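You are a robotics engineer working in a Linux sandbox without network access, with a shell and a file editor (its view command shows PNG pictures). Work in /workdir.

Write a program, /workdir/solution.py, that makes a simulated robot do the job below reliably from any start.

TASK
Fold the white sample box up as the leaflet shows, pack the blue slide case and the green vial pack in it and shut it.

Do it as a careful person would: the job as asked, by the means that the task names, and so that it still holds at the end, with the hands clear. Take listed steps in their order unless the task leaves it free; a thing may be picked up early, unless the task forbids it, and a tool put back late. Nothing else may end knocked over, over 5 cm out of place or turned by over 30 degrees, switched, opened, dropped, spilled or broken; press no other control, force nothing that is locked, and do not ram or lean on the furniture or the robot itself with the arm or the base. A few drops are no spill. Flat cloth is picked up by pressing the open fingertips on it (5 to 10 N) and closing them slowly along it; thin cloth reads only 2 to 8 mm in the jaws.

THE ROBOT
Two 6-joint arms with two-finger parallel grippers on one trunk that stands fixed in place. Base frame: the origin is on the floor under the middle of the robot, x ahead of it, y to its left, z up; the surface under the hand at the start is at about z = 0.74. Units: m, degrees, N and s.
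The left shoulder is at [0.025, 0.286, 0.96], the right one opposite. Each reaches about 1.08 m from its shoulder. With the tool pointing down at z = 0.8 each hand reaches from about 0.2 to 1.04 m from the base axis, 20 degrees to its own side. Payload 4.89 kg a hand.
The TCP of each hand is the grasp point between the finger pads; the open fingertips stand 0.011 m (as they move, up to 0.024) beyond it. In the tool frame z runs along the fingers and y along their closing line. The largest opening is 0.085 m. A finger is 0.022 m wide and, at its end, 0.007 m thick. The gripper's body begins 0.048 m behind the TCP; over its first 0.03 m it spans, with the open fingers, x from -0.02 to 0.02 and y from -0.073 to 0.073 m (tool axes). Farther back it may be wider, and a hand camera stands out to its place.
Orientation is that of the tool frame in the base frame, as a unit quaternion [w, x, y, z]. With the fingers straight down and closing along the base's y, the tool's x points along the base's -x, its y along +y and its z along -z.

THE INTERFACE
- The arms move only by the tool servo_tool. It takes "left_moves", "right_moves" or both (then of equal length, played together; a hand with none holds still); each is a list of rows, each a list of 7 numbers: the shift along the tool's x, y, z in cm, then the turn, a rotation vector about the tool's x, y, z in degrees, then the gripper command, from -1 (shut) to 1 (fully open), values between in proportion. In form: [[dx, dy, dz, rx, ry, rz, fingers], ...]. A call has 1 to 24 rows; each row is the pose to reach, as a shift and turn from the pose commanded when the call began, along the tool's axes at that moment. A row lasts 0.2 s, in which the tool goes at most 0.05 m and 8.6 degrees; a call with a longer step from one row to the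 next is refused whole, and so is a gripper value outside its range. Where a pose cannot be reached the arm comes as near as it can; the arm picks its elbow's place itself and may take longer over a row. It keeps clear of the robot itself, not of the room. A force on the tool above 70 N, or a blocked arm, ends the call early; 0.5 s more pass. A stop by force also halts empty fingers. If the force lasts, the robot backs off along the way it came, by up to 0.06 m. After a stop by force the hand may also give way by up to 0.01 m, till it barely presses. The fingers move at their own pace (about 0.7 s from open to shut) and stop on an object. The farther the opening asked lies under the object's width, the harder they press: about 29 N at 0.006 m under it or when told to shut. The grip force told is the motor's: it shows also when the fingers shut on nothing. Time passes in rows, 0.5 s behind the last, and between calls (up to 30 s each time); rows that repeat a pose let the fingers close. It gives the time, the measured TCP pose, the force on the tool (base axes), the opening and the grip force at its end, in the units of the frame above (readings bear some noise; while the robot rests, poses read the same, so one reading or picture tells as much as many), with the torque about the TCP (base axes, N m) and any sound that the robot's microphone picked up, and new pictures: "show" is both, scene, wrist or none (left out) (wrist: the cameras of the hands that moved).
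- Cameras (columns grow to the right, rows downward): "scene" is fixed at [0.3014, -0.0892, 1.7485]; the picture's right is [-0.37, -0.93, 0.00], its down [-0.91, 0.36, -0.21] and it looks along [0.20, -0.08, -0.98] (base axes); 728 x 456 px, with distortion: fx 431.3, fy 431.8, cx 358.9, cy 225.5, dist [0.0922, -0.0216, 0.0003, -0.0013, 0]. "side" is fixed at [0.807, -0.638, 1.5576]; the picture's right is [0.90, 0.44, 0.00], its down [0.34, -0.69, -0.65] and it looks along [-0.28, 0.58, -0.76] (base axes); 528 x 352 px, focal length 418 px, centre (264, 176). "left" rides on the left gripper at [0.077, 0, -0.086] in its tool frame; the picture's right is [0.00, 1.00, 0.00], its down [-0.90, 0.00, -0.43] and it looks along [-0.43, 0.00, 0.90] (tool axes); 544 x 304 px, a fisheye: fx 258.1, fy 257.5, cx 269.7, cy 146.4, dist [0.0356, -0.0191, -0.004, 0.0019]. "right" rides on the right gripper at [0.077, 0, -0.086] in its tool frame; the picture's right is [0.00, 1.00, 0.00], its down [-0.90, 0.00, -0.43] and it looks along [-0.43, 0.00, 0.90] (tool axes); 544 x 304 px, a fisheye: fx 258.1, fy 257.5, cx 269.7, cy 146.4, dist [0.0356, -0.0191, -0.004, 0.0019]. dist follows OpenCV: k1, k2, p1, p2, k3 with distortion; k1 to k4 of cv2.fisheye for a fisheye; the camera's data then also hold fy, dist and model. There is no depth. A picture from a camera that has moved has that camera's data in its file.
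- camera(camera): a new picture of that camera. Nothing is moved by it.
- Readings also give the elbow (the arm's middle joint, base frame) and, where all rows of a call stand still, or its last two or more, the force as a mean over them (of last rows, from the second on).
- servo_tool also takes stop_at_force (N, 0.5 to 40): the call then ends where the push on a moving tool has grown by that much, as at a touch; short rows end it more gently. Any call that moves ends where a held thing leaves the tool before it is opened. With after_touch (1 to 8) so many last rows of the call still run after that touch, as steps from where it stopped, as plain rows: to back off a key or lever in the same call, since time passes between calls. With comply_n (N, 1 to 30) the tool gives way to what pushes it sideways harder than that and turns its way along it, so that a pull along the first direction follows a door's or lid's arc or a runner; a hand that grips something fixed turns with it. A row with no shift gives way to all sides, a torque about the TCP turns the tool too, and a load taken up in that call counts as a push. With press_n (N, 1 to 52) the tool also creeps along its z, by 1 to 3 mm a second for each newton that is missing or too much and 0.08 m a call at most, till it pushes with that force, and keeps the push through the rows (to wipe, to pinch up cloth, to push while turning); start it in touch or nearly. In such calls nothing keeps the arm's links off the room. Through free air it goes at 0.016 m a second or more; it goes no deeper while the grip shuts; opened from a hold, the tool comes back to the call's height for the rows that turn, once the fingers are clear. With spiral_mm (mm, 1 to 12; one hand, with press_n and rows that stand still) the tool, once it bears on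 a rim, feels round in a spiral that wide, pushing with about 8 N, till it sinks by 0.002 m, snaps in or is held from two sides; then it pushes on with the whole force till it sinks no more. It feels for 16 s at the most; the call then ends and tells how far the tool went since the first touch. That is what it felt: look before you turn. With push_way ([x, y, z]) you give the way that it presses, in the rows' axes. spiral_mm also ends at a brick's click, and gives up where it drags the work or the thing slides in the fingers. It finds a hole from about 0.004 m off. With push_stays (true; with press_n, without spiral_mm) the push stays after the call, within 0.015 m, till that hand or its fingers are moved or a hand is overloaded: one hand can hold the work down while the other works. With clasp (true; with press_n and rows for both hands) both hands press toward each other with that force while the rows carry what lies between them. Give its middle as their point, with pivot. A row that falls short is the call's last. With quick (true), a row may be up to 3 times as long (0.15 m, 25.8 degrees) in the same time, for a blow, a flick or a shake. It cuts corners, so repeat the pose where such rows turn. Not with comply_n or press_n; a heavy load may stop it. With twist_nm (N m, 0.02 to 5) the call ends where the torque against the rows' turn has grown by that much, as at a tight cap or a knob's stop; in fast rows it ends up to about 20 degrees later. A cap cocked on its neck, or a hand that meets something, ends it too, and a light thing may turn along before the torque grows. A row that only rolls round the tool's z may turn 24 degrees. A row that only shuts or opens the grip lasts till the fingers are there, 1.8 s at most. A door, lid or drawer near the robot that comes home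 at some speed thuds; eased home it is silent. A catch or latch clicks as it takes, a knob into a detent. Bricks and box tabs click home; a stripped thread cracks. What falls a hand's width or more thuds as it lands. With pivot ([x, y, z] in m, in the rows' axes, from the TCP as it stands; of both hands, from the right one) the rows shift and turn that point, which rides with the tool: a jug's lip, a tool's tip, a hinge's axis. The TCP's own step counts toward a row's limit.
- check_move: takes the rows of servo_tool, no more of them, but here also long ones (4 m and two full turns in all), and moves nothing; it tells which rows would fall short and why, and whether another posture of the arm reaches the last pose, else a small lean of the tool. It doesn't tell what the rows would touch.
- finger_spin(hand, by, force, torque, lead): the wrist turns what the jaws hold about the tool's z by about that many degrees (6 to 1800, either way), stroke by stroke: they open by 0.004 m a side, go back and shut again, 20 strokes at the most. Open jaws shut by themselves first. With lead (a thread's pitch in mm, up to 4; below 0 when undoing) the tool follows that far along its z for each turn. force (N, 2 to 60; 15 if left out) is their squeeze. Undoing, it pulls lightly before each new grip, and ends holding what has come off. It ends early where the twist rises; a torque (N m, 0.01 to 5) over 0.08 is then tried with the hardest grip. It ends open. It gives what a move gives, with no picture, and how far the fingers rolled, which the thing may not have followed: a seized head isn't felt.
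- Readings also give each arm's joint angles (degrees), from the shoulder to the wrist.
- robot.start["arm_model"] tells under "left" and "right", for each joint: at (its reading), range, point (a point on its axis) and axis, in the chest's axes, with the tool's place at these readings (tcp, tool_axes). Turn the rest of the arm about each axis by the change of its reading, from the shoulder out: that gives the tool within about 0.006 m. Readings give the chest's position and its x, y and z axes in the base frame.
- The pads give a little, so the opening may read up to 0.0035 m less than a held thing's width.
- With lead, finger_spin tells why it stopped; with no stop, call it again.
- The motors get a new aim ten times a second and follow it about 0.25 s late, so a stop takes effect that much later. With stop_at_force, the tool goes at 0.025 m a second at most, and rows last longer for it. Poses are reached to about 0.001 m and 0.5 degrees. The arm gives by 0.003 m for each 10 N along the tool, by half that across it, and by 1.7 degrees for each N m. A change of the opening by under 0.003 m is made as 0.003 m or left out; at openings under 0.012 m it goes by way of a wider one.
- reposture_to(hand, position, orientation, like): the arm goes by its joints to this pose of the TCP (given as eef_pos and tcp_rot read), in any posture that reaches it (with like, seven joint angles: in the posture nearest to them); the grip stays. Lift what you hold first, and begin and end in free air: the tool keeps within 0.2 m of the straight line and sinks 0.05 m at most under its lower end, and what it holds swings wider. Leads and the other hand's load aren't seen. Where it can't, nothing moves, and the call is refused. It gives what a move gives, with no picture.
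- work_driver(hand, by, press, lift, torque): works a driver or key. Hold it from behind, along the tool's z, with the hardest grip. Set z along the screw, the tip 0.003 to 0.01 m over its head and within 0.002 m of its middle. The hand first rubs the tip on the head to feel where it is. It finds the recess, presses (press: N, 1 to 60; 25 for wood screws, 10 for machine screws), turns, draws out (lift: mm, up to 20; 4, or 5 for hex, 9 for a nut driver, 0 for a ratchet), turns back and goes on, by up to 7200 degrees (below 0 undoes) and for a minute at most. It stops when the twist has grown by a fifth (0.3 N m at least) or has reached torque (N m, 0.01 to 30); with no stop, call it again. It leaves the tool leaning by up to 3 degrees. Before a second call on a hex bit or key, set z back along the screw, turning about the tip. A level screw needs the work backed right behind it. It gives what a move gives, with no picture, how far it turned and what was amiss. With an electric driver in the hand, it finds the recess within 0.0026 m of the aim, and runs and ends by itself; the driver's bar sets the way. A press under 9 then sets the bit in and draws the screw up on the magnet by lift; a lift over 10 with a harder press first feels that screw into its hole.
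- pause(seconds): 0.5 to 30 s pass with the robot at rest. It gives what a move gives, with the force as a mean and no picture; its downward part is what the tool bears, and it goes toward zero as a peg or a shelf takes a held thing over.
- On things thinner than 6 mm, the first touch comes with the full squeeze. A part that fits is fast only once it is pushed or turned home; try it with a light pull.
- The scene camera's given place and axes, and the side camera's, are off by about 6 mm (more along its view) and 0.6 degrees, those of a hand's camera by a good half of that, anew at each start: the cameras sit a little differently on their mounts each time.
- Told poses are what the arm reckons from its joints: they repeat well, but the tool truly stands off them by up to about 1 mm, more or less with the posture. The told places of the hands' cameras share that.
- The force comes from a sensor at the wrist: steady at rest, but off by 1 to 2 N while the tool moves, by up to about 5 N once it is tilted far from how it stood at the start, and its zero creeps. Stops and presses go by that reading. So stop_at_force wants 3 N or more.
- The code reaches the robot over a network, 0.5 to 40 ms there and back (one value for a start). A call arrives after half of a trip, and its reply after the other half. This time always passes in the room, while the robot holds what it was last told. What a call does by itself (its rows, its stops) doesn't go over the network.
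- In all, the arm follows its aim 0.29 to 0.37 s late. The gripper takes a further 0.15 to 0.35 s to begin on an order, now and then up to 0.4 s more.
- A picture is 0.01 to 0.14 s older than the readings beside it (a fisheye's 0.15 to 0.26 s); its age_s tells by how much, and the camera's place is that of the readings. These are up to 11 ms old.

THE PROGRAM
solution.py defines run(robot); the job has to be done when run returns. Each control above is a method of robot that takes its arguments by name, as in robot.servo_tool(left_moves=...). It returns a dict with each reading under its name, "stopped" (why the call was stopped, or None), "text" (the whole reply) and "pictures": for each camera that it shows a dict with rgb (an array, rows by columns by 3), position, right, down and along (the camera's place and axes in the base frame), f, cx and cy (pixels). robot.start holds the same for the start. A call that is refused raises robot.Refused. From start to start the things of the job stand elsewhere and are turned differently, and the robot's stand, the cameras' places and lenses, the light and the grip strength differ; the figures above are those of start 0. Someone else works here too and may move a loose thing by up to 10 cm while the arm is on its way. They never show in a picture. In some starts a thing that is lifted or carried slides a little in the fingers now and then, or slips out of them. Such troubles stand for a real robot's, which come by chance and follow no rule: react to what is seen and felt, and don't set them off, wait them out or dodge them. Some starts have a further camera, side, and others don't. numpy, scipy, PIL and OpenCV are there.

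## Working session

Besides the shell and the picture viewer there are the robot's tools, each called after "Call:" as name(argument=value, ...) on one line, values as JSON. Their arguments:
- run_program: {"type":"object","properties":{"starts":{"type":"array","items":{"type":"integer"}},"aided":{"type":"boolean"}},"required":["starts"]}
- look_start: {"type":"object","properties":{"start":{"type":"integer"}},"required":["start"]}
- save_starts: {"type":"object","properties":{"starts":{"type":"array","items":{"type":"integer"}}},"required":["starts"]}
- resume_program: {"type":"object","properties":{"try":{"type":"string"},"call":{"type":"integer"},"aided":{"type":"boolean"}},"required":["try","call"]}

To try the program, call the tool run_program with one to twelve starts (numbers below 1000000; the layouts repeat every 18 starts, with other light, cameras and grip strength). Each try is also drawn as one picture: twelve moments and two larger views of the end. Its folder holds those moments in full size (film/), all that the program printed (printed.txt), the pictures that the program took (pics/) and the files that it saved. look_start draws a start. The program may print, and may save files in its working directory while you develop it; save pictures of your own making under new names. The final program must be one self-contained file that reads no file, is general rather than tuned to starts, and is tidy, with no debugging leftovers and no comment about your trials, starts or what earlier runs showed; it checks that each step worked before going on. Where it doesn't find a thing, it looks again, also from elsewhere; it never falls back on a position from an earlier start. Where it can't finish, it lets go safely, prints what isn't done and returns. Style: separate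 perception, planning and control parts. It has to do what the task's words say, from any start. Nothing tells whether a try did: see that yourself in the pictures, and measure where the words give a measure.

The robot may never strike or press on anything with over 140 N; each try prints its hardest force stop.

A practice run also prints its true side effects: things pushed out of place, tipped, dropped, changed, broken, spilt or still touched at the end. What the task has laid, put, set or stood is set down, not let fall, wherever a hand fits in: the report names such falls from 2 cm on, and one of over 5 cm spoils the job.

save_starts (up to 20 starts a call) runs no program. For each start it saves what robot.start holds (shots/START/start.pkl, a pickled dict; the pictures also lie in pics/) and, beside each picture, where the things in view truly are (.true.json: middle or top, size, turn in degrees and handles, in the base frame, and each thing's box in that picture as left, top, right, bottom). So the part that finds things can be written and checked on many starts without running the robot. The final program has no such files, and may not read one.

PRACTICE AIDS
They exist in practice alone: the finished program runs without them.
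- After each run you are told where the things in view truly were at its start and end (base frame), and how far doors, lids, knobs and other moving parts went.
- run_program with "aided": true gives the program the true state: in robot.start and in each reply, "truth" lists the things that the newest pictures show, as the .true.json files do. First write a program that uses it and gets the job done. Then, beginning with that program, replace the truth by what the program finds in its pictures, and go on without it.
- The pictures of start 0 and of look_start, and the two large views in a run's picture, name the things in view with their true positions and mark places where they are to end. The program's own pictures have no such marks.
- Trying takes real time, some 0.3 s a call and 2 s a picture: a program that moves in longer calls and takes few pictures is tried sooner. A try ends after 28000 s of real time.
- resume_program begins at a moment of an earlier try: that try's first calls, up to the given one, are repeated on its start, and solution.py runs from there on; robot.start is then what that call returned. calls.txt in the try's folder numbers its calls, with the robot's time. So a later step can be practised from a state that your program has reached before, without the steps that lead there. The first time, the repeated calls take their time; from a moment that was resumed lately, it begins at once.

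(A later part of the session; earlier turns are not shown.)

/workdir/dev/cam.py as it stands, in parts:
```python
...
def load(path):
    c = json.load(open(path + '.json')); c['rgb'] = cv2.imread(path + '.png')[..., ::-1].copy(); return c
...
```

```bash
cd /workdir && sed -n 1,15p runs/031_start0/trace.txt | cut -c1-170; echo; tail -32 runs/031_start0/trace.txt | sed 's/Lfe=[0-9]* Rfe=[0-9]* //' | cut -c1-170; python3 - <<'EOF'
import pickle
L=pickle.load(open('runs/031_start0/log.pkl','rb'))['log']
for e in L[:6]:
    T={t['name']:t for t in e['truth']}
    if 'white sample box' in T: print(e['call'],e['camera'],T['white sample box']['centre'],T['white sample box']['yaw']+90)
EOF
```

```text
c1 41s l [400.3, 520.1, 249.5] F[-0.7, -0.3, -0.9] w0 r [400.3, -520.1, 250.7] F[-0.1, 0.0, -0.3] w0 
c3 47s l [402.6, -11.0, 14.7] F[-0.1, -0.7, 0.9] w0 r [531.1, -152.6, 13.7] F[-0.9, 0.2, 0.0] w0 
c4 48s l [403.1, -11.2, 4.0] F[1.0, -1.1, 2.3] w0  STOP stopped in row 1 (left hand): the force on the tool changed 
c5 50s r [531.4, -153.0, 4.7] F[-0.2, -0.5, 1.4] w0  STOP stopped in row 1 (right hand): the force on the tool changed
c6 55s l [586.3, 65.0, 3.5] F[-3.7, -0.6, 7.5] w0 r [477.4, -91.7, 3.8] F[0.2, -4.1, 8.4] w0 
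c7 56s l [602.7, 61.3, 3.6] F[-3.0, -0.7, 6.8] w0 r [475.9, -81.2, 3.8] F[-0.6, -4.3, 8.0] w0 
c8 58s l [603.7, 60.8, 61.6] F[-0.2, -1.2, 0.3] w0 
c9 59s r [475.5, -79.9, 61.4] F[-0.8, -0.2, -0.4] w0 
c10 63s l [399.3, 519.3, 249.7] F[0.2, -0.1, -0.5] w0 r [399.3, -519.5, 250.2] F[-0.3, 0.4, 0.0] w0 
c12 69s l [474.1, 73.7, 14.4] F[-1.7, -1.5, 1.4] w0 r [536.9, -105.9, 15.1] F[-1.0, -0.1, -0.2] w0 
c13 70s l [474.6, 74.3, 4.6] F[0.0, -0.8, 2.0] w0  STOP stopped in row 1 (left hand): the force on the tool changed 
c14 71s r [537.5, -105.9, 4.8] F[-0.5, -0.4, 1.3] w0  STOP stopped in row 1 (right hand): the force on the tool changed
c15 77s l [562.5, 82.1, 3.8] F[-5.2, 2.5, 9.4] w0 r [511.8, -101.5, 3.9] F[1.5, -1.9, 7.0] w0 
c16 78s l [570.7, 80.1, 3.9] F[-4.6, 1.7, 10.3] w0 r [509.3, -100.1, 4.2] F[2.1, -1.8, 6.7] w0 
c17 79s l [571.0, 79.4, 61.4] F[-0.1, -1.2, 0.7] w0 

c113 281s l [-183.7, 0.5, 0.2] F[-6.8, -0.4, 2.7] w0 Ls=76 Rs=75 Lfe=88 Rfe=88
c114 282s l [-183.6, 0.6, 0.2] F[-13.3, -0.5, 3.7] w0 Ls=76 Rs=75 Lfe=88 Rfe=88
c115 283s l [-183.3, 0.4, 0.9] F[-10.6, -0.8, 0.1] w0 Ls=76 Rs=75 Lfe=88 Rfe=88
c116 284s l [-183.0, 0.3, 7.6] F[-11.2, 0.5, -0.7] w0 Ls=76 Rs=75 fw=3 wt=2
c117 285s l [-181.6, 0.3, 14.4] F[-14.5, 0.2, 0.4] w0 Ls=76 Rs=75 fw=3 wt=6 iw=5
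c118 286s l [-178.6, 0.1, 21.9] F[-13.2, 1.1, 2.5] w0 Ls=76 Rs=75 wt=12 iw=12
c119 287s l [-174.7, 0.1, 28.4] F[-12.4, -0.5, 3.7] w0 Ls=76 Rs=75 wt=18 iw=17
c120 288s l [-169.6, 0.2, 35.1] F[-11.0, -1.6, 7.0] w0 Ls=76 Rs=75 wt=19 iw=26
c122 292s l [-193.9, -0.1, 6.0] F[1.5, -1.4, 1.1] w0 Ls=76 Rs=75 wt=6 iw=10
c123 298s l [-84.1, -0.5, 84.8] F[-0.8, 0.5, 1.2] w0 Ls=76 Rs=75 fw=77 wt=14 iw=18
c125 302s l [-192.7, -0.0, 129.4] F[0.4, -0.6, -0.1] w0 Ls=76 Rs=75 fw=40 wt=7 iw=11
c126 303s r [23.8, -3.6, 72.6] F[-0.2, -1.5, -0.5] w0 Ls=76 Rs=75 fw=39 wt=7 iw=11
c127 308s l [-60.1, -0.1, 189.7] F[0.7, 0.2, -0.6] w0 Ls=76 Rs=75 fw=39 wt=7 iw=11
c129 309s r [20.8, -88.4, 16.4] F[-0.0, -1.6, 0.3] w50 Ls=76 Rs=75 fw=39 wt=7 iw=11
c130 311s r [20.7, -85.1, 16.4] F[-0.3, -1.3, -0.5] w30 Ls=76 Rs=75 fw=39 wt=7 iw=11
c131 312s r [20.5, -81.5, 16.4] F[-0.4, -1.4, -0.2] w12 Ls=76 Rs=76 fw=39 wt=7 iw=11
c132 313s r [20.5, -81.4, 16.9] F[-0.1, -1.9, 2.8] w3 Ls=76 Rs=90 fw=39 wt=7 iw=11
c133 315s r [20.5, -81.4, 16.9] F[0.1, -3.8, 13.1] w3 Ls=76 Rs=90 fw=39 wt=7 iw=11
c134 317s l [-198.3, -30.0, 137.5] F[2.3, -1.7, 2.3] w48 Ls=76 Rs=90 fw=39 wt=7 iw=11
c135 318s l [-198.3, -31.0, 67.0] F[3.0, -2.3, 2.9] w48 Ls=76 Rs=90 fw=39 wt=7 iw=11
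c136 319s l [-187.8, -30.3, 39.1] F[3.0, -1.6, 2.8] w48 Ls=76 Rs=90 fw=39 wt=7 iw=11
c137 320s l [-136.6, -30.5, 44.4] F[1.5, -1.5, 1.9] w48 Ls=76 Rs=90 fw=52 wt=8 iw=12
c138 321s l [-99.1, -30.2, 59.9] F[1.0, -2.3, 1.3] w48 Ls=76 Rs=90 fw=79 wt=9 iw=12
c139 322s l [-71.7, -31.3, 64.5] F[0.2, -1.4, 2.1] w48 Ls=76 Rs=90 fw=90 wt=15 iw=18
c140 323s l [-60.4, -30.4, 60.3] F[-1.1, -1.9, 3.8] w49 Ls=77 Rs=90 fw=91 wt=23 iw=26
c141 324s l [-58.2, -30.6, 50.1] F[-1.4, -2.0, 6.4] w52 Ls=77 Rs=90 fw=91 wt=20 iw=47
c142 326s l [-56.2, -30.5, 40.8] F[1.5, -2.1, 6.0] w50 Ls=79 Rs=90 fw=91 wt=21 iw=65
c143 327s l [-56.7, -30.3, 35.5] F[2.6, -1.8, 6.5] w46 Ls=80 Rs=90 fw=90 wt=18 iw=84
c144 329s l [-58.2, -30.3, 33.1] F[4.6, -0.3, 10.5] w36 Ls=82 Rs=90 fw=89 wt=16 iw=100
c145 330s l [-59.8, -30.4, 31.1] F[10.4, -0.2, 8.8] w31 Ls=83 Rs=90 fw=89 wt=19 iw=108
c146 332s l [-62.5, -30.4, 29.6] F[8.4, -1.8, 7.2] w25 Ls=84 Rs=90 fw=89 wt=26 iw=114
c147 334s l [-66.3, -30.5, 27.4] F[2.5, -1.1, 6.3] w17 Ls=86 Rs=90 fw=90 wt=40 iw=120
2 scene [0.448, -0.075, 0.741] -5.0
11 scene [0.494, 0.005, 0.741] -51.0
20 scene [0.51, 0.013, 0.742] -69.0
29 scene [0.522, 0.013, 0.742] -77.0
38 scene [0.531, 0.015, 0.742] -84.0
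47 scene [0.533, 0.015, 0.742] -86.0
```

```bash
cd /workdir && for r in 019 020 021 022; do echo == $r; cat runs/${r}_start3/printed.txt | grep -v '^$' | sed 's/Lfe [0-9]* //; s/Rfe [0-9]* //; s/| box.*//' | cut -c1-150 | head -22; done
```

```text
== 019
137 ((-76, 42), (-40, 78)) w 51.2: tip [-57.8, 0.4, 60.5] F [-2.9, 0.9, 2.5] | Ls 70 Rs 71 Lbe -1 fw 96 wt 17 iw 25 
138 ((-76, 33), (-36, 69)) w 55.3: tip [-56.0, 0.6, 52.8] F [-1.9, 1.1, 5.4] | Ls 70 Rs 70 Lbe -1 fw 97 wt 24 iw 30 
139 ((-84, 31), (-45, 68)) w 55.3: tip [-64.5, 0.5, 51.4] F [-0.2, 0.7, 6.1] | Ls 70 Rs 70 Lbe -1 fw 96 wt 21 iw 28 
140 ((-80, 23), (-42, 59)) w 54.1: tip [-60.1, 0.6, 44.8] F [1.1, 0.5, 11.5] | Ls 72 Rs 72 Lbe -1 fw 96 wt 26 iw 38 
141 ((-76, 19), (-41, 51)) w 50.8: tip [-57.1, 0.8, 43.0] F [0.3, -2.8, 20.3] | Ls 74 Rs 74 Lbe -1 fw 96 wt 26 iw 44 
144 ((-75, 19), (-42, 44)) w 46.1: tip [-57.0, 0.9, 42.9] F [1.7, -4.6, 28.4] | Ls 76 Rs 76 Lbe -1 fw 96 wt 26 iw 51 
!! left 16.3 
145 ((-74.5, 20), (-46, 37)) w 39.6: tip [-56.1, 0.9, 45.1] F [8.2, -5.8, 39.3] | Ls 77 Rs 77 Lbe -1 fw 96 wt 26 iw 55 
== 020
136 grip 3.2: tip [18.3, -86.7, 8.2] F [0.9, -8.2, 23.5] | Ls 71 Rs 91 Lbe -1 fw 34 wt 6 iw 12 
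137 grip 3.2: tip [18.4, -86.5, 8.2] F [0.2, -4.9, 16.7] | Ls 71 Rs 91 Lbe -1 fw 34 wt 6 iw 12 
143 ((-77, 42), (-43, 77)) w 49.1: tip [-60.8, -9.2, 60.2] F [-3.3, 0.9, 3.2] | Ls 71 Rs 91 Lbe -1 fw 91 wt 19 iw 30 
145 ((-76, 30), (-39, 66)) w 52.9: tip [-58.3, -9.0, 49.1] F [-2.9, 1.3, 5.4] | Ls 74 Rs 91 Lbe -1 fw 91 wt 31 iw 35 
146 ((-75, 22), (-38, 56)) w 50.8: tip [-55.6, -9.0, 41.8] F [0.0, 0.3, 9.2] | Ls 78 Rs 91 Lbe -1 fw 91 wt 34 iw 48 
147 ((-75, 19), (-40, 47)) w 46.7: tip [-55.7, -9.1, 37.0] F [3.3, 0.2, 11.1] | Ls 81 Rs 91 Lbe -1 fw 90 wt 30 iw 67 
149 ((-74.5, 20), (-45, 38)) w 35.5: tip [-58.9, -9.1, 31.2] F [0.4, 1.9, 6.9] | Ls 83 Rs 91 Lbe -1 fw 89 wt 31 iw 92 
150 ((-74, 22), (-52, 32)) w 27.5: tip [-60.6, -9.1, 30.1] F [7.2, -0.6, 8.7] | Ls 84 Rs 91 Lbe -1 fw 89 wt 30 iw 105 
152 ((-73.5, 24), (-57, 28)) w 20.4: tip [-63.5, -9.2, 28.2] F [4.5, -1.3, 7.5] | Ls 86 Rs 91 Lbe -1 fw 89 wt 34 iw 116 
155 pinch w 10.4: tip [-68.0, -9.1, 25.2] F [1.9, 0.3, 4.5] | Ls 87 Rs 91 Lbe -1 fw 91 wt 52 iw 124 
156 pinch w 9.2: tip [-68.5, -9.1, 24.7] F [-1.9, -1.4, 9.4] | Ls 88 Rs 91 Lbe -1 fw 91 wt 57 iw 122 
157 pinch w 9.2: tip [-68.6, -9.0, 24.5] F [-2.3, -3.1, 16.7] | Ls 88 Rs 91 Lbe -1 fw 91 wt 59 iw 120 
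158 pinch w 9.2: tip [-68.6, -8.8, 23.3] F [-3.3, -4.1, 23.0] | Ls 88 Rs 91 Lbe -1 fw 90 wt 60 iw 120 
159 pinch w 9.2: tip [-68.8, -8.2, 19.8] F [-3.9, -0.6, 23.5] | Ls 88 Rs 91 Lbe -1 fw 90 wt 60 iw 119 
== 021
!! right 16.4 
137 grip 2.7: tip [20.1, -81.2, 16.0] F [0.6, 0.3, 1.0] | Ls 71 Rs 90 Lbe -1 fw 34 wt 6 iw 13 
138 grip 2.7: tip [20.1, -81.1, 15.9] F [1.0, -2.4, 13.4] | Ls 71 Rs 90 Lbe -1 fw 34 wt 6 iw 13 
!! left 2.7 stopped in row 20 (left hand): the held thing left the tool; the comma
149 rolled w 17.7: tip [-64.0, -29.2, 29.0] F [3.4, 1.5, 5.9] | Ls 86 Rs 90 Lbe -1 fw 89 wt 48 iw 109 
151 pinch w 9.2: tip [-67.6, -29.4, 26.7] F [3.0, 1.3, 5.9] | Ls 88 Rs 90 Lbe -1 fw 91 wt 58 iw 121 
154 let go: tip [20.0, -82.0, 80.0] F [0.4, 0.7, 0.0] | Ls 88 Rs 90 Lbe -1 fw 90 wt 59 iw 120 
156 above: tip [-71.0, 59.9, 67.5] F [-0.1, 2.3, 1.3] | Ls 88 Rs 90 Lbe -1 fw 90 wt 60 iw 120 
157 touch: tip [-70.3, 60.1, 62.5] F [-0.2, 0.7, -0.6] | Ls 88 Rs 90 Lbe -1 fw 90 wt 60 iw 120 
158 push: tip [-70.1, 59.9, 59.4] F [-0.2, 0.5, -0.3] | Ls 88 Rs 90 Lbe -1 fw 90 wt 60 iw 120 
159 push: tip [-70.7, 59.2, 56.6] F [0.1, 2.0, 1.0] | Ls 88 Rs 90 Lbe -1 fw 90 wt 60 iw 120 
160 push: tip [-70.8, 59.6, 56.0] F [-0.2, 0.8, 4.7] | Ls 88 Rs 90 Lbe -1 fw 90 wt 60 iw 120 
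161 push: tip [-70.9, 59.7, 55.6] F [0.8, -1.3, 11.0] | Ls 88 Rs 90 Lbe -1 fw 90 wt 60 iw 120 
162 push: tip [-70.8, 59.5, 55.2] F [1.6, -3.7, 17.3] | Ls 88 Rs 90 Lbe -1 fw 90 wt 60 iw 119 
164 off: tip [-0.1, 59.0, 119.2] F [-0.1, -0.0, -0.4] | Ls 88 Rs 90 Lbe -1 fw 90 wt 60 iw 119 
166 open: tip [-67.4, -29.4, 27.4] F [1.3, 0.1, 1.8] | Ls 87 Rs 87 Lbe -1 fw 87 wt 47 iw 100 
== 022
{'name': 'white sample box inner wall', 'centre': [0.569, 0.051, 0.769], 'handles': [[0.569, 0.051, 0.754]], 'moves': 'turns', 'axis': [1.0, -0.06, 0.
164 push: tip [-71.9, 58.7, 54.9] F [0.5, -2.9, 21.4] | Ls 88 Rs 90 Lbe -1 fw 90 wt 60 iw 119 
 [ 1.   0.3 -0.8]
164 push: tip [-71.9, 58.8, 54.8] F [1.0, -4.9, 27.8] | Ls 88 Rs 90 Lbe -1 fw 90 wt 60 iw 119 
 [ 1.8  0.3 -1.1]
166 push: tip [-72.1, 58.9, 54.7] F [1.8, -6.4, 34.4] | Ls 88 Rs 90 Lbe -1 fw 90 wt 61 iw 119 
 [ 2.8  0.3 -1.6]
166 push: tip [-72.4, 59.1, 54.5] F [2.5, -8.5, 40.9] | Ls 88 Rs 90 Lbe -1 fw 90 wt 62 iw 118 
 [ 3.5  0.5 -2.2]
168 push: tip [-71.6, 59.1, 52.8] F [4.7, -9.3, 43.6] | Ls 89 Rs 90 Lbe -1 fw 90 wt 80 iw 100 
 click, click [ 4.1  1.  -2.4]
{'name': 'white sample box inner wall', 'centre': [0.569, 0.051, 0.767], 'handles': [[0.569, 0.05, 0.751]], 'moves': 'turns', 'axis': [1.0, -0.06, 0.0
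```

```bash
cd /workdir && tail -11 runs/031_start0/trace.txt | cut -c1-170; grep -n "Ls=13" runs/031_start0/trace.txt | cut -c1-150; grep -h "folded\|up " runs/00[5-9]_start*/printed.txt runs/010_start3/printed.txt | cut -c1-130 | head; python3 - <<'EOF'
import pickle
L=pickle.load(open('runs/031_start0/log.pkl','rb'))['log']
print([t for t in L[-1]['truth'] if 'left side' in t['name']])
EOF
```

```text
c137 320s l [-136.6, -30.5, 44.4] F[1.5, -1.5, 1.9] w48 Ls=76 Rs=90 Lfe=88 Rfe=88 fw=52 wt=8 iw=12
c138 321s l [-99.1, -30.2, 59.9] F[1.0, -2.3, 1.3] w48 Ls=76 Rs=90 Lfe=88 Rfe=89 fw=79 wt=9 iw=12
c139 322s l [-71.7, -31.3, 64.5] F[0.2, -1.4, 2.1] w48 Ls=76 Rs=90 Lfe=92 Rfe=90 fw=90 wt=15 iw=18
c140 323s l [-60.4, -30.4, 60.3] F[-1.1, -1.9, 3.8] w49 Ls=77 Rs=90 Lfe=95 Rfe=96 fw=91 wt=23 iw=26
c141 324s l [-58.2, -30.6, 50.1] F[-1.4, -2.0, 6.4] w52 Ls=77 Rs=90 Lfe=94 Rfe=100 fw=91 wt=20 iw=47
c142 326s l [-56.2, -30.5, 40.8] F[1.5, -2.1, 6.0] w50 Ls=79 Rs=90 Lfe=94 Rfe=94 fw=91 wt=21 iw=65
c143 327s l [-56.7, -30.3, 35.5] F[2.6, -1.8, 6.5] w46 Ls=80 Rs=90 Lfe=92 Rfe=90 fw=90 wt=18 iw=84
c144 329s l [-58.2, -30.3, 33.1] F[4.6, -0.3, 10.5] w36 Ls=82 Rs=90 Lfe=89 Rfe=90 fw=89 wt=16 iw=100
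c145 330s l [-59.8, -30.4, 31.1] F[10.4, -0.2, 8.8] w31 Ls=83 Rs=90 Lfe=89 Rfe=90 fw=89 wt=19 iw=108
c146 332s l [-62.5, -30.4, 29.6] F[8.4, -1.8, 7.2] w25 Ls=84 Rs=90 Lfe=90 Rfe=90 fw=89 wt=26 iw=114
c147 334s l [-66.3, -30.5, 27.4] F[2.5, -1.1, 6.3] w17 Ls=86 Rs=90 Lfe=90 Rfe=90 fw=90 wt=40 iw=120
64:c78 205s l [-9.6, 66.5, 29.2] F[0.8, 4.2, 2.7] w0 Ls=135
26 folded: tip [-10.0, 65.6, 27.0] F [0.0, 0.3, -0.2] | Ls 16 | box [0, 0, 1] -0 t0
51 folded: tip [-10.5, -64.0, 27.4] F [0.0, 0.1, -0.2] | Ls 16 | box [0, 1, 1] -0 t0
35 folded: tip [-10.2, 66.7, 29.2] F [-0.2, 4.5, 1.4] | Ls 135 Lfe -2 Lbe -2 | box [-1, 0, 1] -0 t0
66 folded: tip [-10.1, -63.3, 28.4] F [1.0, -2.4, 2.7] | Ls 79 Rs 134 Lfe -1 Lbe -1 | box [0, 5, 1] -0 t0
[{'name': 'white sample box left side', 'centre': [0.623, 0.02, 0.765], 'moves': 'turns', 'axis': [0.07, -1.0, 0.0], 'pivot': [0.617, 0.02, 0.741], 'now': 76.2, 'shut_open': [90.0, 0.0]}]
```

```bash
cd /workdir && ls && wc -l src/*.py dev/*.py && cat src/a_geometry.py
```

```text
__pycache__
dev
mk.sh
pics
runs
shots
solution.py
src
start0
  143 src/a_geometry.py
  254 src/b_perception.py
  128 src/c_planning.py
  144 src/d_control.py
  345 src/e_job.py
   24 dev/aid.py
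   79 dev/base.py
   24 dev/cam.py
   91 dev/ctl.py
    8 dev/data.py
   43 dev/e1.py
   25 dev/e10.py
    8 dev/e11.py
   16 dev/e12.py
   42 dev/e13.py
   21 dev/e14.py
   24 dev/e15.py
   18 dev/e16.py
   28 dev/e2.py
   29 dev/e3.py
   34 dev/e4.py
   20 dev/e5.py
   29 dev/e6.py
   14 dev/e7.py
   24 dev/e8.py
   12 dev/e9.py
   73 dev/overlay.py
   17 dev/r.py
   12 dev/r2.py
   76 dev/steps.py
   16 dev/t1.py
   18 dev/t2.py
 1839 total
"""Folds the white sample box, packs the slide case and the vial pack in it and shuts it.

Lengths are in mm, angles in degrees, forces in N. In the box's own frame u points from the
middle of the base toward the lid, v to the left of that and z up from the table.
"""
from dataclasses import dataclass

import cv2
import numpy as np
from scipy.optimize import least_squares
from scipy.spatial.transform import Rotation

# ----------------------------------------------------------------------------- geometry

UP = np.array([0., 0., 1.])
TABLE = 740.
CARD = 3.


class Failed(Exception):
    """A step did not work, even when it was tried again."""


def cos_sin(angle):
    return np.array([np.cos(np.radians(angle)), np.sin(np.radians(angle))])


def heading(angle):
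    return np.array([*cos_sin(angle), 0.])


def turned(axis, angle):
    return Rotation.from_rotvec(np.asarray(axis, float) * angle, degrees=True).as_matrix()


def wrapped(angle, period=360):
    return (angle + period / 2) % period - period / 2


@dataclass
class Frame:
    """Where a thing lies: its middle, its direction and the height of its underside."""
    x: float
    y: float
    yaw: float
    z: float = TABLE

    @property
    def origin(self):
        return np.array([self.x, self.y, self.z])

    @property
    def axes(self):
        return turned(UP, self.yaw)

    def world(self, points):
        return self.origin + np.asarray(points, float) @ self.axes.T

    def local(self, points):
        return (np.asarray(points, float) - self.origin) @ self.axes

    def pose(self, point, axes, opening=0.):
        return self.world(point), self.axes @ axes, opening

    def moved(self, u, v, turn=0., rise=0.):
        x, y, z = self.world((u, v, rise))
        return Frame(x, y, self.yaw + turn, z)


def prism(outline, height):
    """The lower and the upper ring of corners of a flat convex solid."""
    return np.array([[(*corner, z) for corner in outline] for z in (0., height)])


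def strip(near, near_half, far, far_half):
    return [(near, -near_half), (far, -far_half), (far, far_half), (near, near_half)]


def blank_panels():
    """The die cut: for each panel its parent, a point of its crease, its way out and its outline."""
    panels = {
        'base': (None, (0, 0), 0, strip(-71.8, 81.4, 71.6, 81.4)),
        'front wall': ('base', (-71.8, 0), 180, strip(-71.8, 82.5, -119.8, 82.5)),
        'wall top': ('front wall', (-119.8, 0), 180, strip(-119.8, 79, -126.3, 79)),
        'inner wall': ('wall top', (-126.3, 0), 180, strip(-126.3, 78.5, -173, 76)),
        'back wall': ('base', (71.6, 0), 0, strip(71.6, 80, 119.5, 80)),
        'lid': ('back wall', (119.5, 0), 0, strip(119.5, 77.1, 252.6, 77.1)),
        'flap': ('lid', (252.6, 0), 0, strip(252.6, 70.5, 292.5, 60.5)),
    }
    left_half = {
        'side': ('base', (0, 81.4), 90, [(-68.3, 81.4), (68.1, 81.4), (68.1, 130), (-68.3, 130)]),
        'front ear': ('side', (-68.3, 0), 180, [(-68.3, 84), (-68.3, 128.3), (-108, 128.3), (-128, 118), (-128, 84)]),
        'back ear': ('side', (68.1, 0), 0, [(68.1, 84), (68.1, 128.3), (104, 128.3), (124, 117.5), (124, 84)]),
        'wing': ('lid', (0, 77.1), 90, [(126, 77.1), (133, 92), (150, 105), (171, 117), (231, 117), (246, 77.1)]),
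        'tab': ('inner wall', (-173, 0), 180, [(-173, 28), (-173, 62), (-175.8, 62), (-175.8, 28)]),
    }
    for side, sign in SIDES.items():
        for name, (parent, (u, v), out, outline) in left_half.items():
            parent = f'{side} {parent}' if parent in left_half else parent
            panels[f'{side} {name}'] = (parent, (u, sign * v), sign * out, [(a, sign * b) for a, b in outline])
    return panels


SIDES = {'left': 1, 'right': -1}
PANELS = blank_panels()
BLANK_MIDDLE = (58, 0, 0)


def box_solids(folds):
    """The panels in the box's frame, with the creases at the given angles."""
    solids = {}
    for name, (_, _, _, outline) in PANELS.items():
        corners, panel = prism(outline, CARD), name
        while panel:
            parent, crease, out, _ = PANELS[panel]
            crease = np.array([*crease, CARD / 2])
            corners = crease + (corners - crease) @ turned(np.cross(heading(out), UP), folds.get(panel, 0)).T
            panel = parent
        solids[name] = corners
    return solids


def outline_of(solids, frame):
    """The corners of the solids, seen from above."""
    return frame.world(np.vstack([corners.reshape(-1, 3) for corners in solids.values()]))[:, :2]


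@dataclass(frozen=True)
class Item:
    name: str
    colour: str
    length: float
    width: float
    height: float
    packed_v: float

    @property
    def solids(self):
        return {self.name: prism(strip(-self.length / 2, self.width / 2, self.length / 2, self.width / 2), self.height)}


ITEMS = (Item('blue slide case', 'blue', 89, 39, 18, -34), Item('green vial pack', 'green', 100, 50, 18, 26))
```

```bash
cd /workdir && cat src/b_perception.py
```

```text
# ----------------------------------------------------------------------------- perception

TONES = {'card': (3., 0., -2.), 'blue': (0., -3., 3.), 'green': (-3., 6., -3.)}


def pixels_of(picture, rays):
    """Pixel coordinates of rays that are given in the camera's own axes."""
    x, y, z = np.moveaxis(rays, -1, 0)
    dist = picture.get('dist')
    if picture.get('model') == 'fisheye':
        radius = np.maximum(np.hypot(x, y), 1e-9)
        angle = np.minimum(np.arctan2(radius, z), 1.4)
        scale = angle * np.polyval([*dist[::-1], 1], angle ** 2) / radius
        a, b = x * scale, y * scale
    else:
        a, b = np.clip([x / np.maximum(z, 1e-9), y / np.maximum(z, 1e-9)], -1.2, 1.2)
        if dist is not None:
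            k1, k2, p1, p2, k3 = dist
            r2 = a * a + b * b
            scale = np.polyval([k3, k2, k1, 1], r2)
            a, b = (a * scale + 2 * p1 * a * b + p2 * (r2 + 2 * a * a),
                    b * scale + 2 * p2 * a * b + p1 * (r2 + 2 * b * b))
    columns = picture['cx'] + picture['f'] * a
    rows = picture['cy'] + picture.get('fy', picture['f']) * b
    return columns.astype(np.float32), rows.astype(np.float32)


class View:
    """A picture redrawn as a map of the table's plane; columns run along x, rows along y.

    A mount is a camera's error: a shift and a rotation vector, both in its own axes.
    """

    def __init__(self, name, picture, mount, middle, half, cell):
        self.name, self.cell = name, cell
        axes = np.column_stack([picture['right'], picture['down'], picture['along']])
        self.eye = np.asarray(picture['position']) * 1000 + axes @ mount[:3]
        self.axes = axes @ turned(mount[3:], 1)
        self.corner = np.asarray(middle[:2], float) - half
        steps = np.arange(0, 2 * half, cell)
        self.x, self.y = np.meshgrid(self.corner[0] + steps, self.corner[1] + steps)
        rays = (np.dstack([self.x, self.y, np.full_like(self.x, TABLE)]) - self.eye) @ self.axes
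        self.rgb = cv2.remap(picture['rgb'].astype(np.float32), *pixels_of(picture, rays), cv2.INTER_LINEAR)
        self.seen = cv2.erode((self.rgb.max(-1) > 45).astype(np.uint8), np.ones((3, 3))) > 0

    def tone(self, colour):
        """How much each cell looks like card, or like the blue or the green item."""
        tone = self.rgb @ np.float32(TONES[colour])
        usual = np.median(self.rgb[self.seen], 0) if self.seen.any() else np.ones(3)
        return (tone - usual @ TONES[colour]) / usual.mean()

    def project(self, points, mount=np.zeros(6)):
        """Where points in space appear on the table's plane."""
        rays = ((points - self.eye) @ self.axes - mount[:3]) @ turned(mount[3:], 1) @ self.axes.T
        return self.eye[:2] + rays[..., :2] * (TABLE - self.eye[2]) / rays[..., 2:]

    def sample(self, image, places):
        cells = ((places - self.corner) / self.cell).astype(np.float32).reshape(len(places), -1, 2)
        return cv2.remap(image.astype(np.float32), cells, None, cv2.INTER_LINEAR).reshape(places.shape[:-1])

    def silhouette(self, solids, frame, mount=np.zeros(6)):
        mask = np.zeros(self.x.shape, np.uint8)
        for corners in solids.values():
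            cells = (self.project(frame.world(corners.reshape(-1, 3)), mount) - self.corner) / self.cell
            cv2.fillConvexPoly(mask, cv2.convexHull(np.round(cells * 16).astype(np.int32)), 1, shift=4)
        return mask

    def outline(self, solids, frame, mount=np.zeros(6)):
        """Points of the solids' edges that lie on their silhouette, with their outward normals."""
        mask = self.silhouette(solids, frame, mount)
        points, normals = [], []
        for corners in solids.values():
            for ring, other in (corners, corners[::-1]):
                flat, opposite = (self.project(frame.world(r), mount) for r in (ring, other))
                for i in range(len(ring)):
                    along = flat[i] - flat[i - 1]
                    normal = np.array([along[1], -along[0]]) / max(np.linalg.norm(along), 1e-9)
                    normal *= np.sign(normal @ (flat[i] - flat.mean(0)))
                    count = int(np.linalg.norm(along) / 6)
                    if normal @ (flat[i] - opposite[i]) >= 0:
                        points += [ring[i - 1] + (ring[i] - ring[i - 1]) * (k + .5) / count for k in range(count)]
                        normals += [normal] * count
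        points, normals = np.array(points), np.array(normals)
        places = self.project(frame.world(points), mount)
        outside = places[:, None] + normals[:, None] * (self.cell * 2 + np.array([0., 2., 4.]))[:, None]
        free = self.sample(mask, outside).max(1) < .1
        return points[free], places[free], normals[free]

    def edges(self, image, places, normals, reach):
        """For each place, the distance along its normal to the best step down in the image, and its height."""
        span = 3
        offsets = np.arange(-reach - span * self.cell, reach + (span + .5) * self.cell, self.cell)
        lines = places[:, None] + normals[:, None] * offsets[:, None]
        kernel = np.array([[.5, .8, 1, 0, -1, -.8, -.5]]) / 2.3
        steps = cv2.filter2D(self.sample(image, lines), -1, kernel)[:, span:-span]
        steps *= cv2.erode(self.sample(self.seen, lines), np.ones((1, 2 * span + 1)))[:, span:-span] > .99
        best = np.argmax(steps[:, 1:-1], 1) + 1
        before, peak, after = (steps[np.arange(len(best)), best + k] for k in (-1, 0, 1))
        shift = np.clip((after - before) / np.maximum(2 * (2 * peak - before - after), 1e-6), -1, 1)
        return offsets[span + best] + shift * self.cell, peak * (peak >= np.maximum(before, after))


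def fit_outline(views, solids, colour, frame, reaches, calibrate=False):
    """Lays the solids' outline on the edges in the views.

    Returns the frame, the share of the visible outline that met an edge and the cameras' mounts.
    """
    names = sorted({view.name for view in views})
    images = [view.tone(colour) for view in views]
    spread = np.tile([4, 4, 4, .4, .4, .4], len(names))

    def unpack(values):
        mounts = values[3:].reshape(-1, 6) if calibrate else np.zeros((len(names), 6))
        return Frame(*values[:3], frame.z), dict(zip(names, mounts))

    def misses(values):
        guess, mounts = unpack(values)
        return np.concatenate([np.sum((view.project(guess.world(points), mounts[view.name]) - edges) * normals, 1) / view.cell
                               for view, points, edges, normals in matches] + [values[3:] / spread[:len(values) - 3]])

    values = np.array([frame.x, frame.y, frame.yaw] + [0.] * len(spread) * calibrate)
    for reach in reaches:
        guess, mounts = unpack(values)
        matches, visible = [], 0
        for view, image in zip(views, images):
            points, places, normals = view.outline(solids, guess, mounts[view.name])
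            if len(points):
                offsets, heights = view.edges(image, places, normals, max(reach, 2 * view.cell))
                good = heights > .15
                visible += np.sum(view.sample(view.seen, places) > .99)
                matches.append((view, points[good], (places + normals * offsets[:, None])[good], normals[good]))
        if sum(len(match[1]) for match in matches) < 12:
            return frame, 0., unpack(values * 0)[1]
        values = least_squares(misses, values, loss='cauchy', f_scale=max(reach / 4 / views[0].cell, .7), x_scale='jac').x
    guess, mounts = unpack(values)
    return guess, np.sum(np.abs(misses(values)) < 1.5) / max(visible, 20), mounts


def search_outline(view, solids, image, yaws, near, z=TABLE):
    """The frame in which the solids' silhouette best covers what is high in the image, and a score up to 1."""
    best = (-1., None)
    ring = np.ones((2 * int(12 / view.cell) + 1,) * 2)
    for yaw in yaws:
        mask = view.silhouette(solids, Frame(near[0], near[1], yaw, z))
        rim = cv2.dilate(mask, ring) - mask
        column, row, width, height = cv2.boundingRect(rim)
        template = (mask / mask.sum() - rim / rim.sum())[row:row + height, column:column + width]
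        scores = cv2.matchTemplate(image.astype(np.float32), template.astype(np.float32), cv2.TM_CCORR)
        _, score, _, (found_column, found_row) = cv2.minMaxLoc(scores)
        if score > best[0]:
            shift = np.array([found_column - column, found_row - row]) * view.cell
            best = score, Frame(near[0] + shift[0], near[1] + shift[1], yaw, z)
    return best[1], best[0]


def card_map(view):
    """0 on the bare table, 1 on white card."""
    middle = view.seen & (np.abs(view.x - 600) < 250) & (np.abs(view.y) < 480)
    bright = view.rgb[..., 0]
    table, card = np.percentile(bright[middle], [40, 95])
    return np.clip((bright - table) / (card - table), 0, 1)


def item_map(view, item):
    """0 on the table and on card, 1 on the item with its label filled in."""
    strong = np.clip(view.tone(item.colour) * 2.5 - .5, 0, 1) * view.seen
    size = 2 * int(16 / view.cell) + 1
    return cv2.morphologyEx(cv2.blur(strong, (3, 3)), cv2.MORPH_CLOSE, cv2.getStructuringElement(cv2.MORPH_ELLIPSE, (size, size)))


@dataclass
class Survey:
    """What lies where on the table, and how far the free surface goes toward and away from the robot."""
    blank: Frame
    items: dict
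    near: float
    far: float


def blank_area(view, blank):
    return cv2.dilate(view.silhouette(box_solids({}), blank), np.ones((9, 9))) > 0


def table_near_edge(view, blank):
    """The x of the long edge that crosses the map between the robot and the blank."""
    smooth = cv2.GaussianBlur(view.rgb, (0, 0), 1.)
    change = np.linalg.norm(np.roll(smooth, 2, 1) - np.roll(smooth, -2, 1), axis=2)
    change[blank_area(view, blank) | (np.abs(view.y) > 450)] = np.nan
    strength, x = np.nanpercentile(change, 35, axis=0), view.x[0]
    middle = blank.world(BLANK_MIDDLE)[0]
    plain = np.median(strength[np.abs(x - middle) < 100])
    edges = x[(strength > 2.5 * plain) & (x < middle - 100) & (x > 150)]
    return edges.max() if len(edges) else outline_of(box_solids({}), blank)[:, 0].min()


def leaflet_near_edge(view, blank):
    """The smallest x of the large white board that stands behind the blank."""
    white = (card_map(view) > .6) & ~blank_area(view, blank) & (view.x > blank.x) & (np.abs(view.y) < 480)
    white = cv2.morphologyEx(white.astype(np.uint8), cv2.MORPH_CLOSE, np.ones((3, 3)))
    _, _, blobs, _ = cv2.connectedComponentsWithStats(cv2.morphologyEx(white, cv2.MORPH_OPEN, np.ones((3, 3))))
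    boards = [view.x[0, left] for left, _, width, _, area in blobs[1:]
              if area * view.cell ** 2 > 6000 and view.x[0, left + width - 1] > 750]
    return min(boards, default=outline_of(box_solids({}), blank)[:, 0].max() + 80)


class Eyes:
    """Takes pictures and finds the things in them."""

    def __init__(self, robot):
        self.robot = robot
        self.mounts = {name: np.zeros(6) for name in ('scene', 'left', 'right')}

    def take(self, camera):
        return self.robot.camera(camera=camera)['pictures'][camera]

    def view(self, camera, picture, middle=(550, 0), half=720, cell=4):
        return View(camera, picture, self.mounts[camera], middle, half, cell)

    def survey(self):
        picture = self.take('scene')
        view = self.view('scene', picture)
        blank, score = search_outline(view, box_solids({}), card_map(view), range(-180, 180, 5), (550, 0))
        if score < .5:
            return None
        blank = fit_outline([self.view('scene', picture, blank.origin, 380, 2)], box_solids({}), 'card', blank, (12, 6, 4))[0]
        items = {item: self.find_item(item, 'scene', picture) for item in ITEMS}
        return Survey(blank, items, table_near_edge(view, blank), leaflet_near_edge(view, blank))

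    def find_item(self, item, camera, picture, near=(550, 0), half=720, z=TABLE):
        """The frame of an item that lies flat at that height, or None."""
        coarse, fine = (4, 2) if camera == 'scene' else (2, 1)
        view = self.view(camera, picture, near, half, coarse)
        frame, score = search_outline(view, item.solids, item_map(view, item), range(0, 180, 10), near, z)
        if score < .5:
            return None
        frame, share, _ = fit_outline([self.view(camera, picture, frame.origin, 150, fine)], item.solids, item.colour, frame, (10, 5, 3))
        return frame if share > .45 else None

    def calibrate(self, pictures, blank):
        """Finds the flat blank and the cameras' mounting errors together; pictures are (camera, picture) pairs."""
        views = [self.view(camera, picture, blank.world(BLANK_MIDDLE), 320, 2 if camera == 'scene' else 1) for camera, picture in pictures]
        blank, share, mounts = fit_outline(views, box_solids({}), 'card', blank, (30, 16, 8, 4, 3), calibrate=True)
        if share < .6:
            return None
        self.mounts = {name: mount + mounts.get(name, 0) for name, mount in self.mounts.items()}
        return blank

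    def find_box(self, camera, picture, guess, folds):
        """The box's frame, given about where it is and how it is folded, or None."""
        view = self.view(camera, picture, guess.world(BLANK_MIDDLE), 320, 1)
        frame, share, _ = fit_outline([view], box_solids(folds), 'card', guess, (12, 6, 3))
        return frame if share > .4 else None
```

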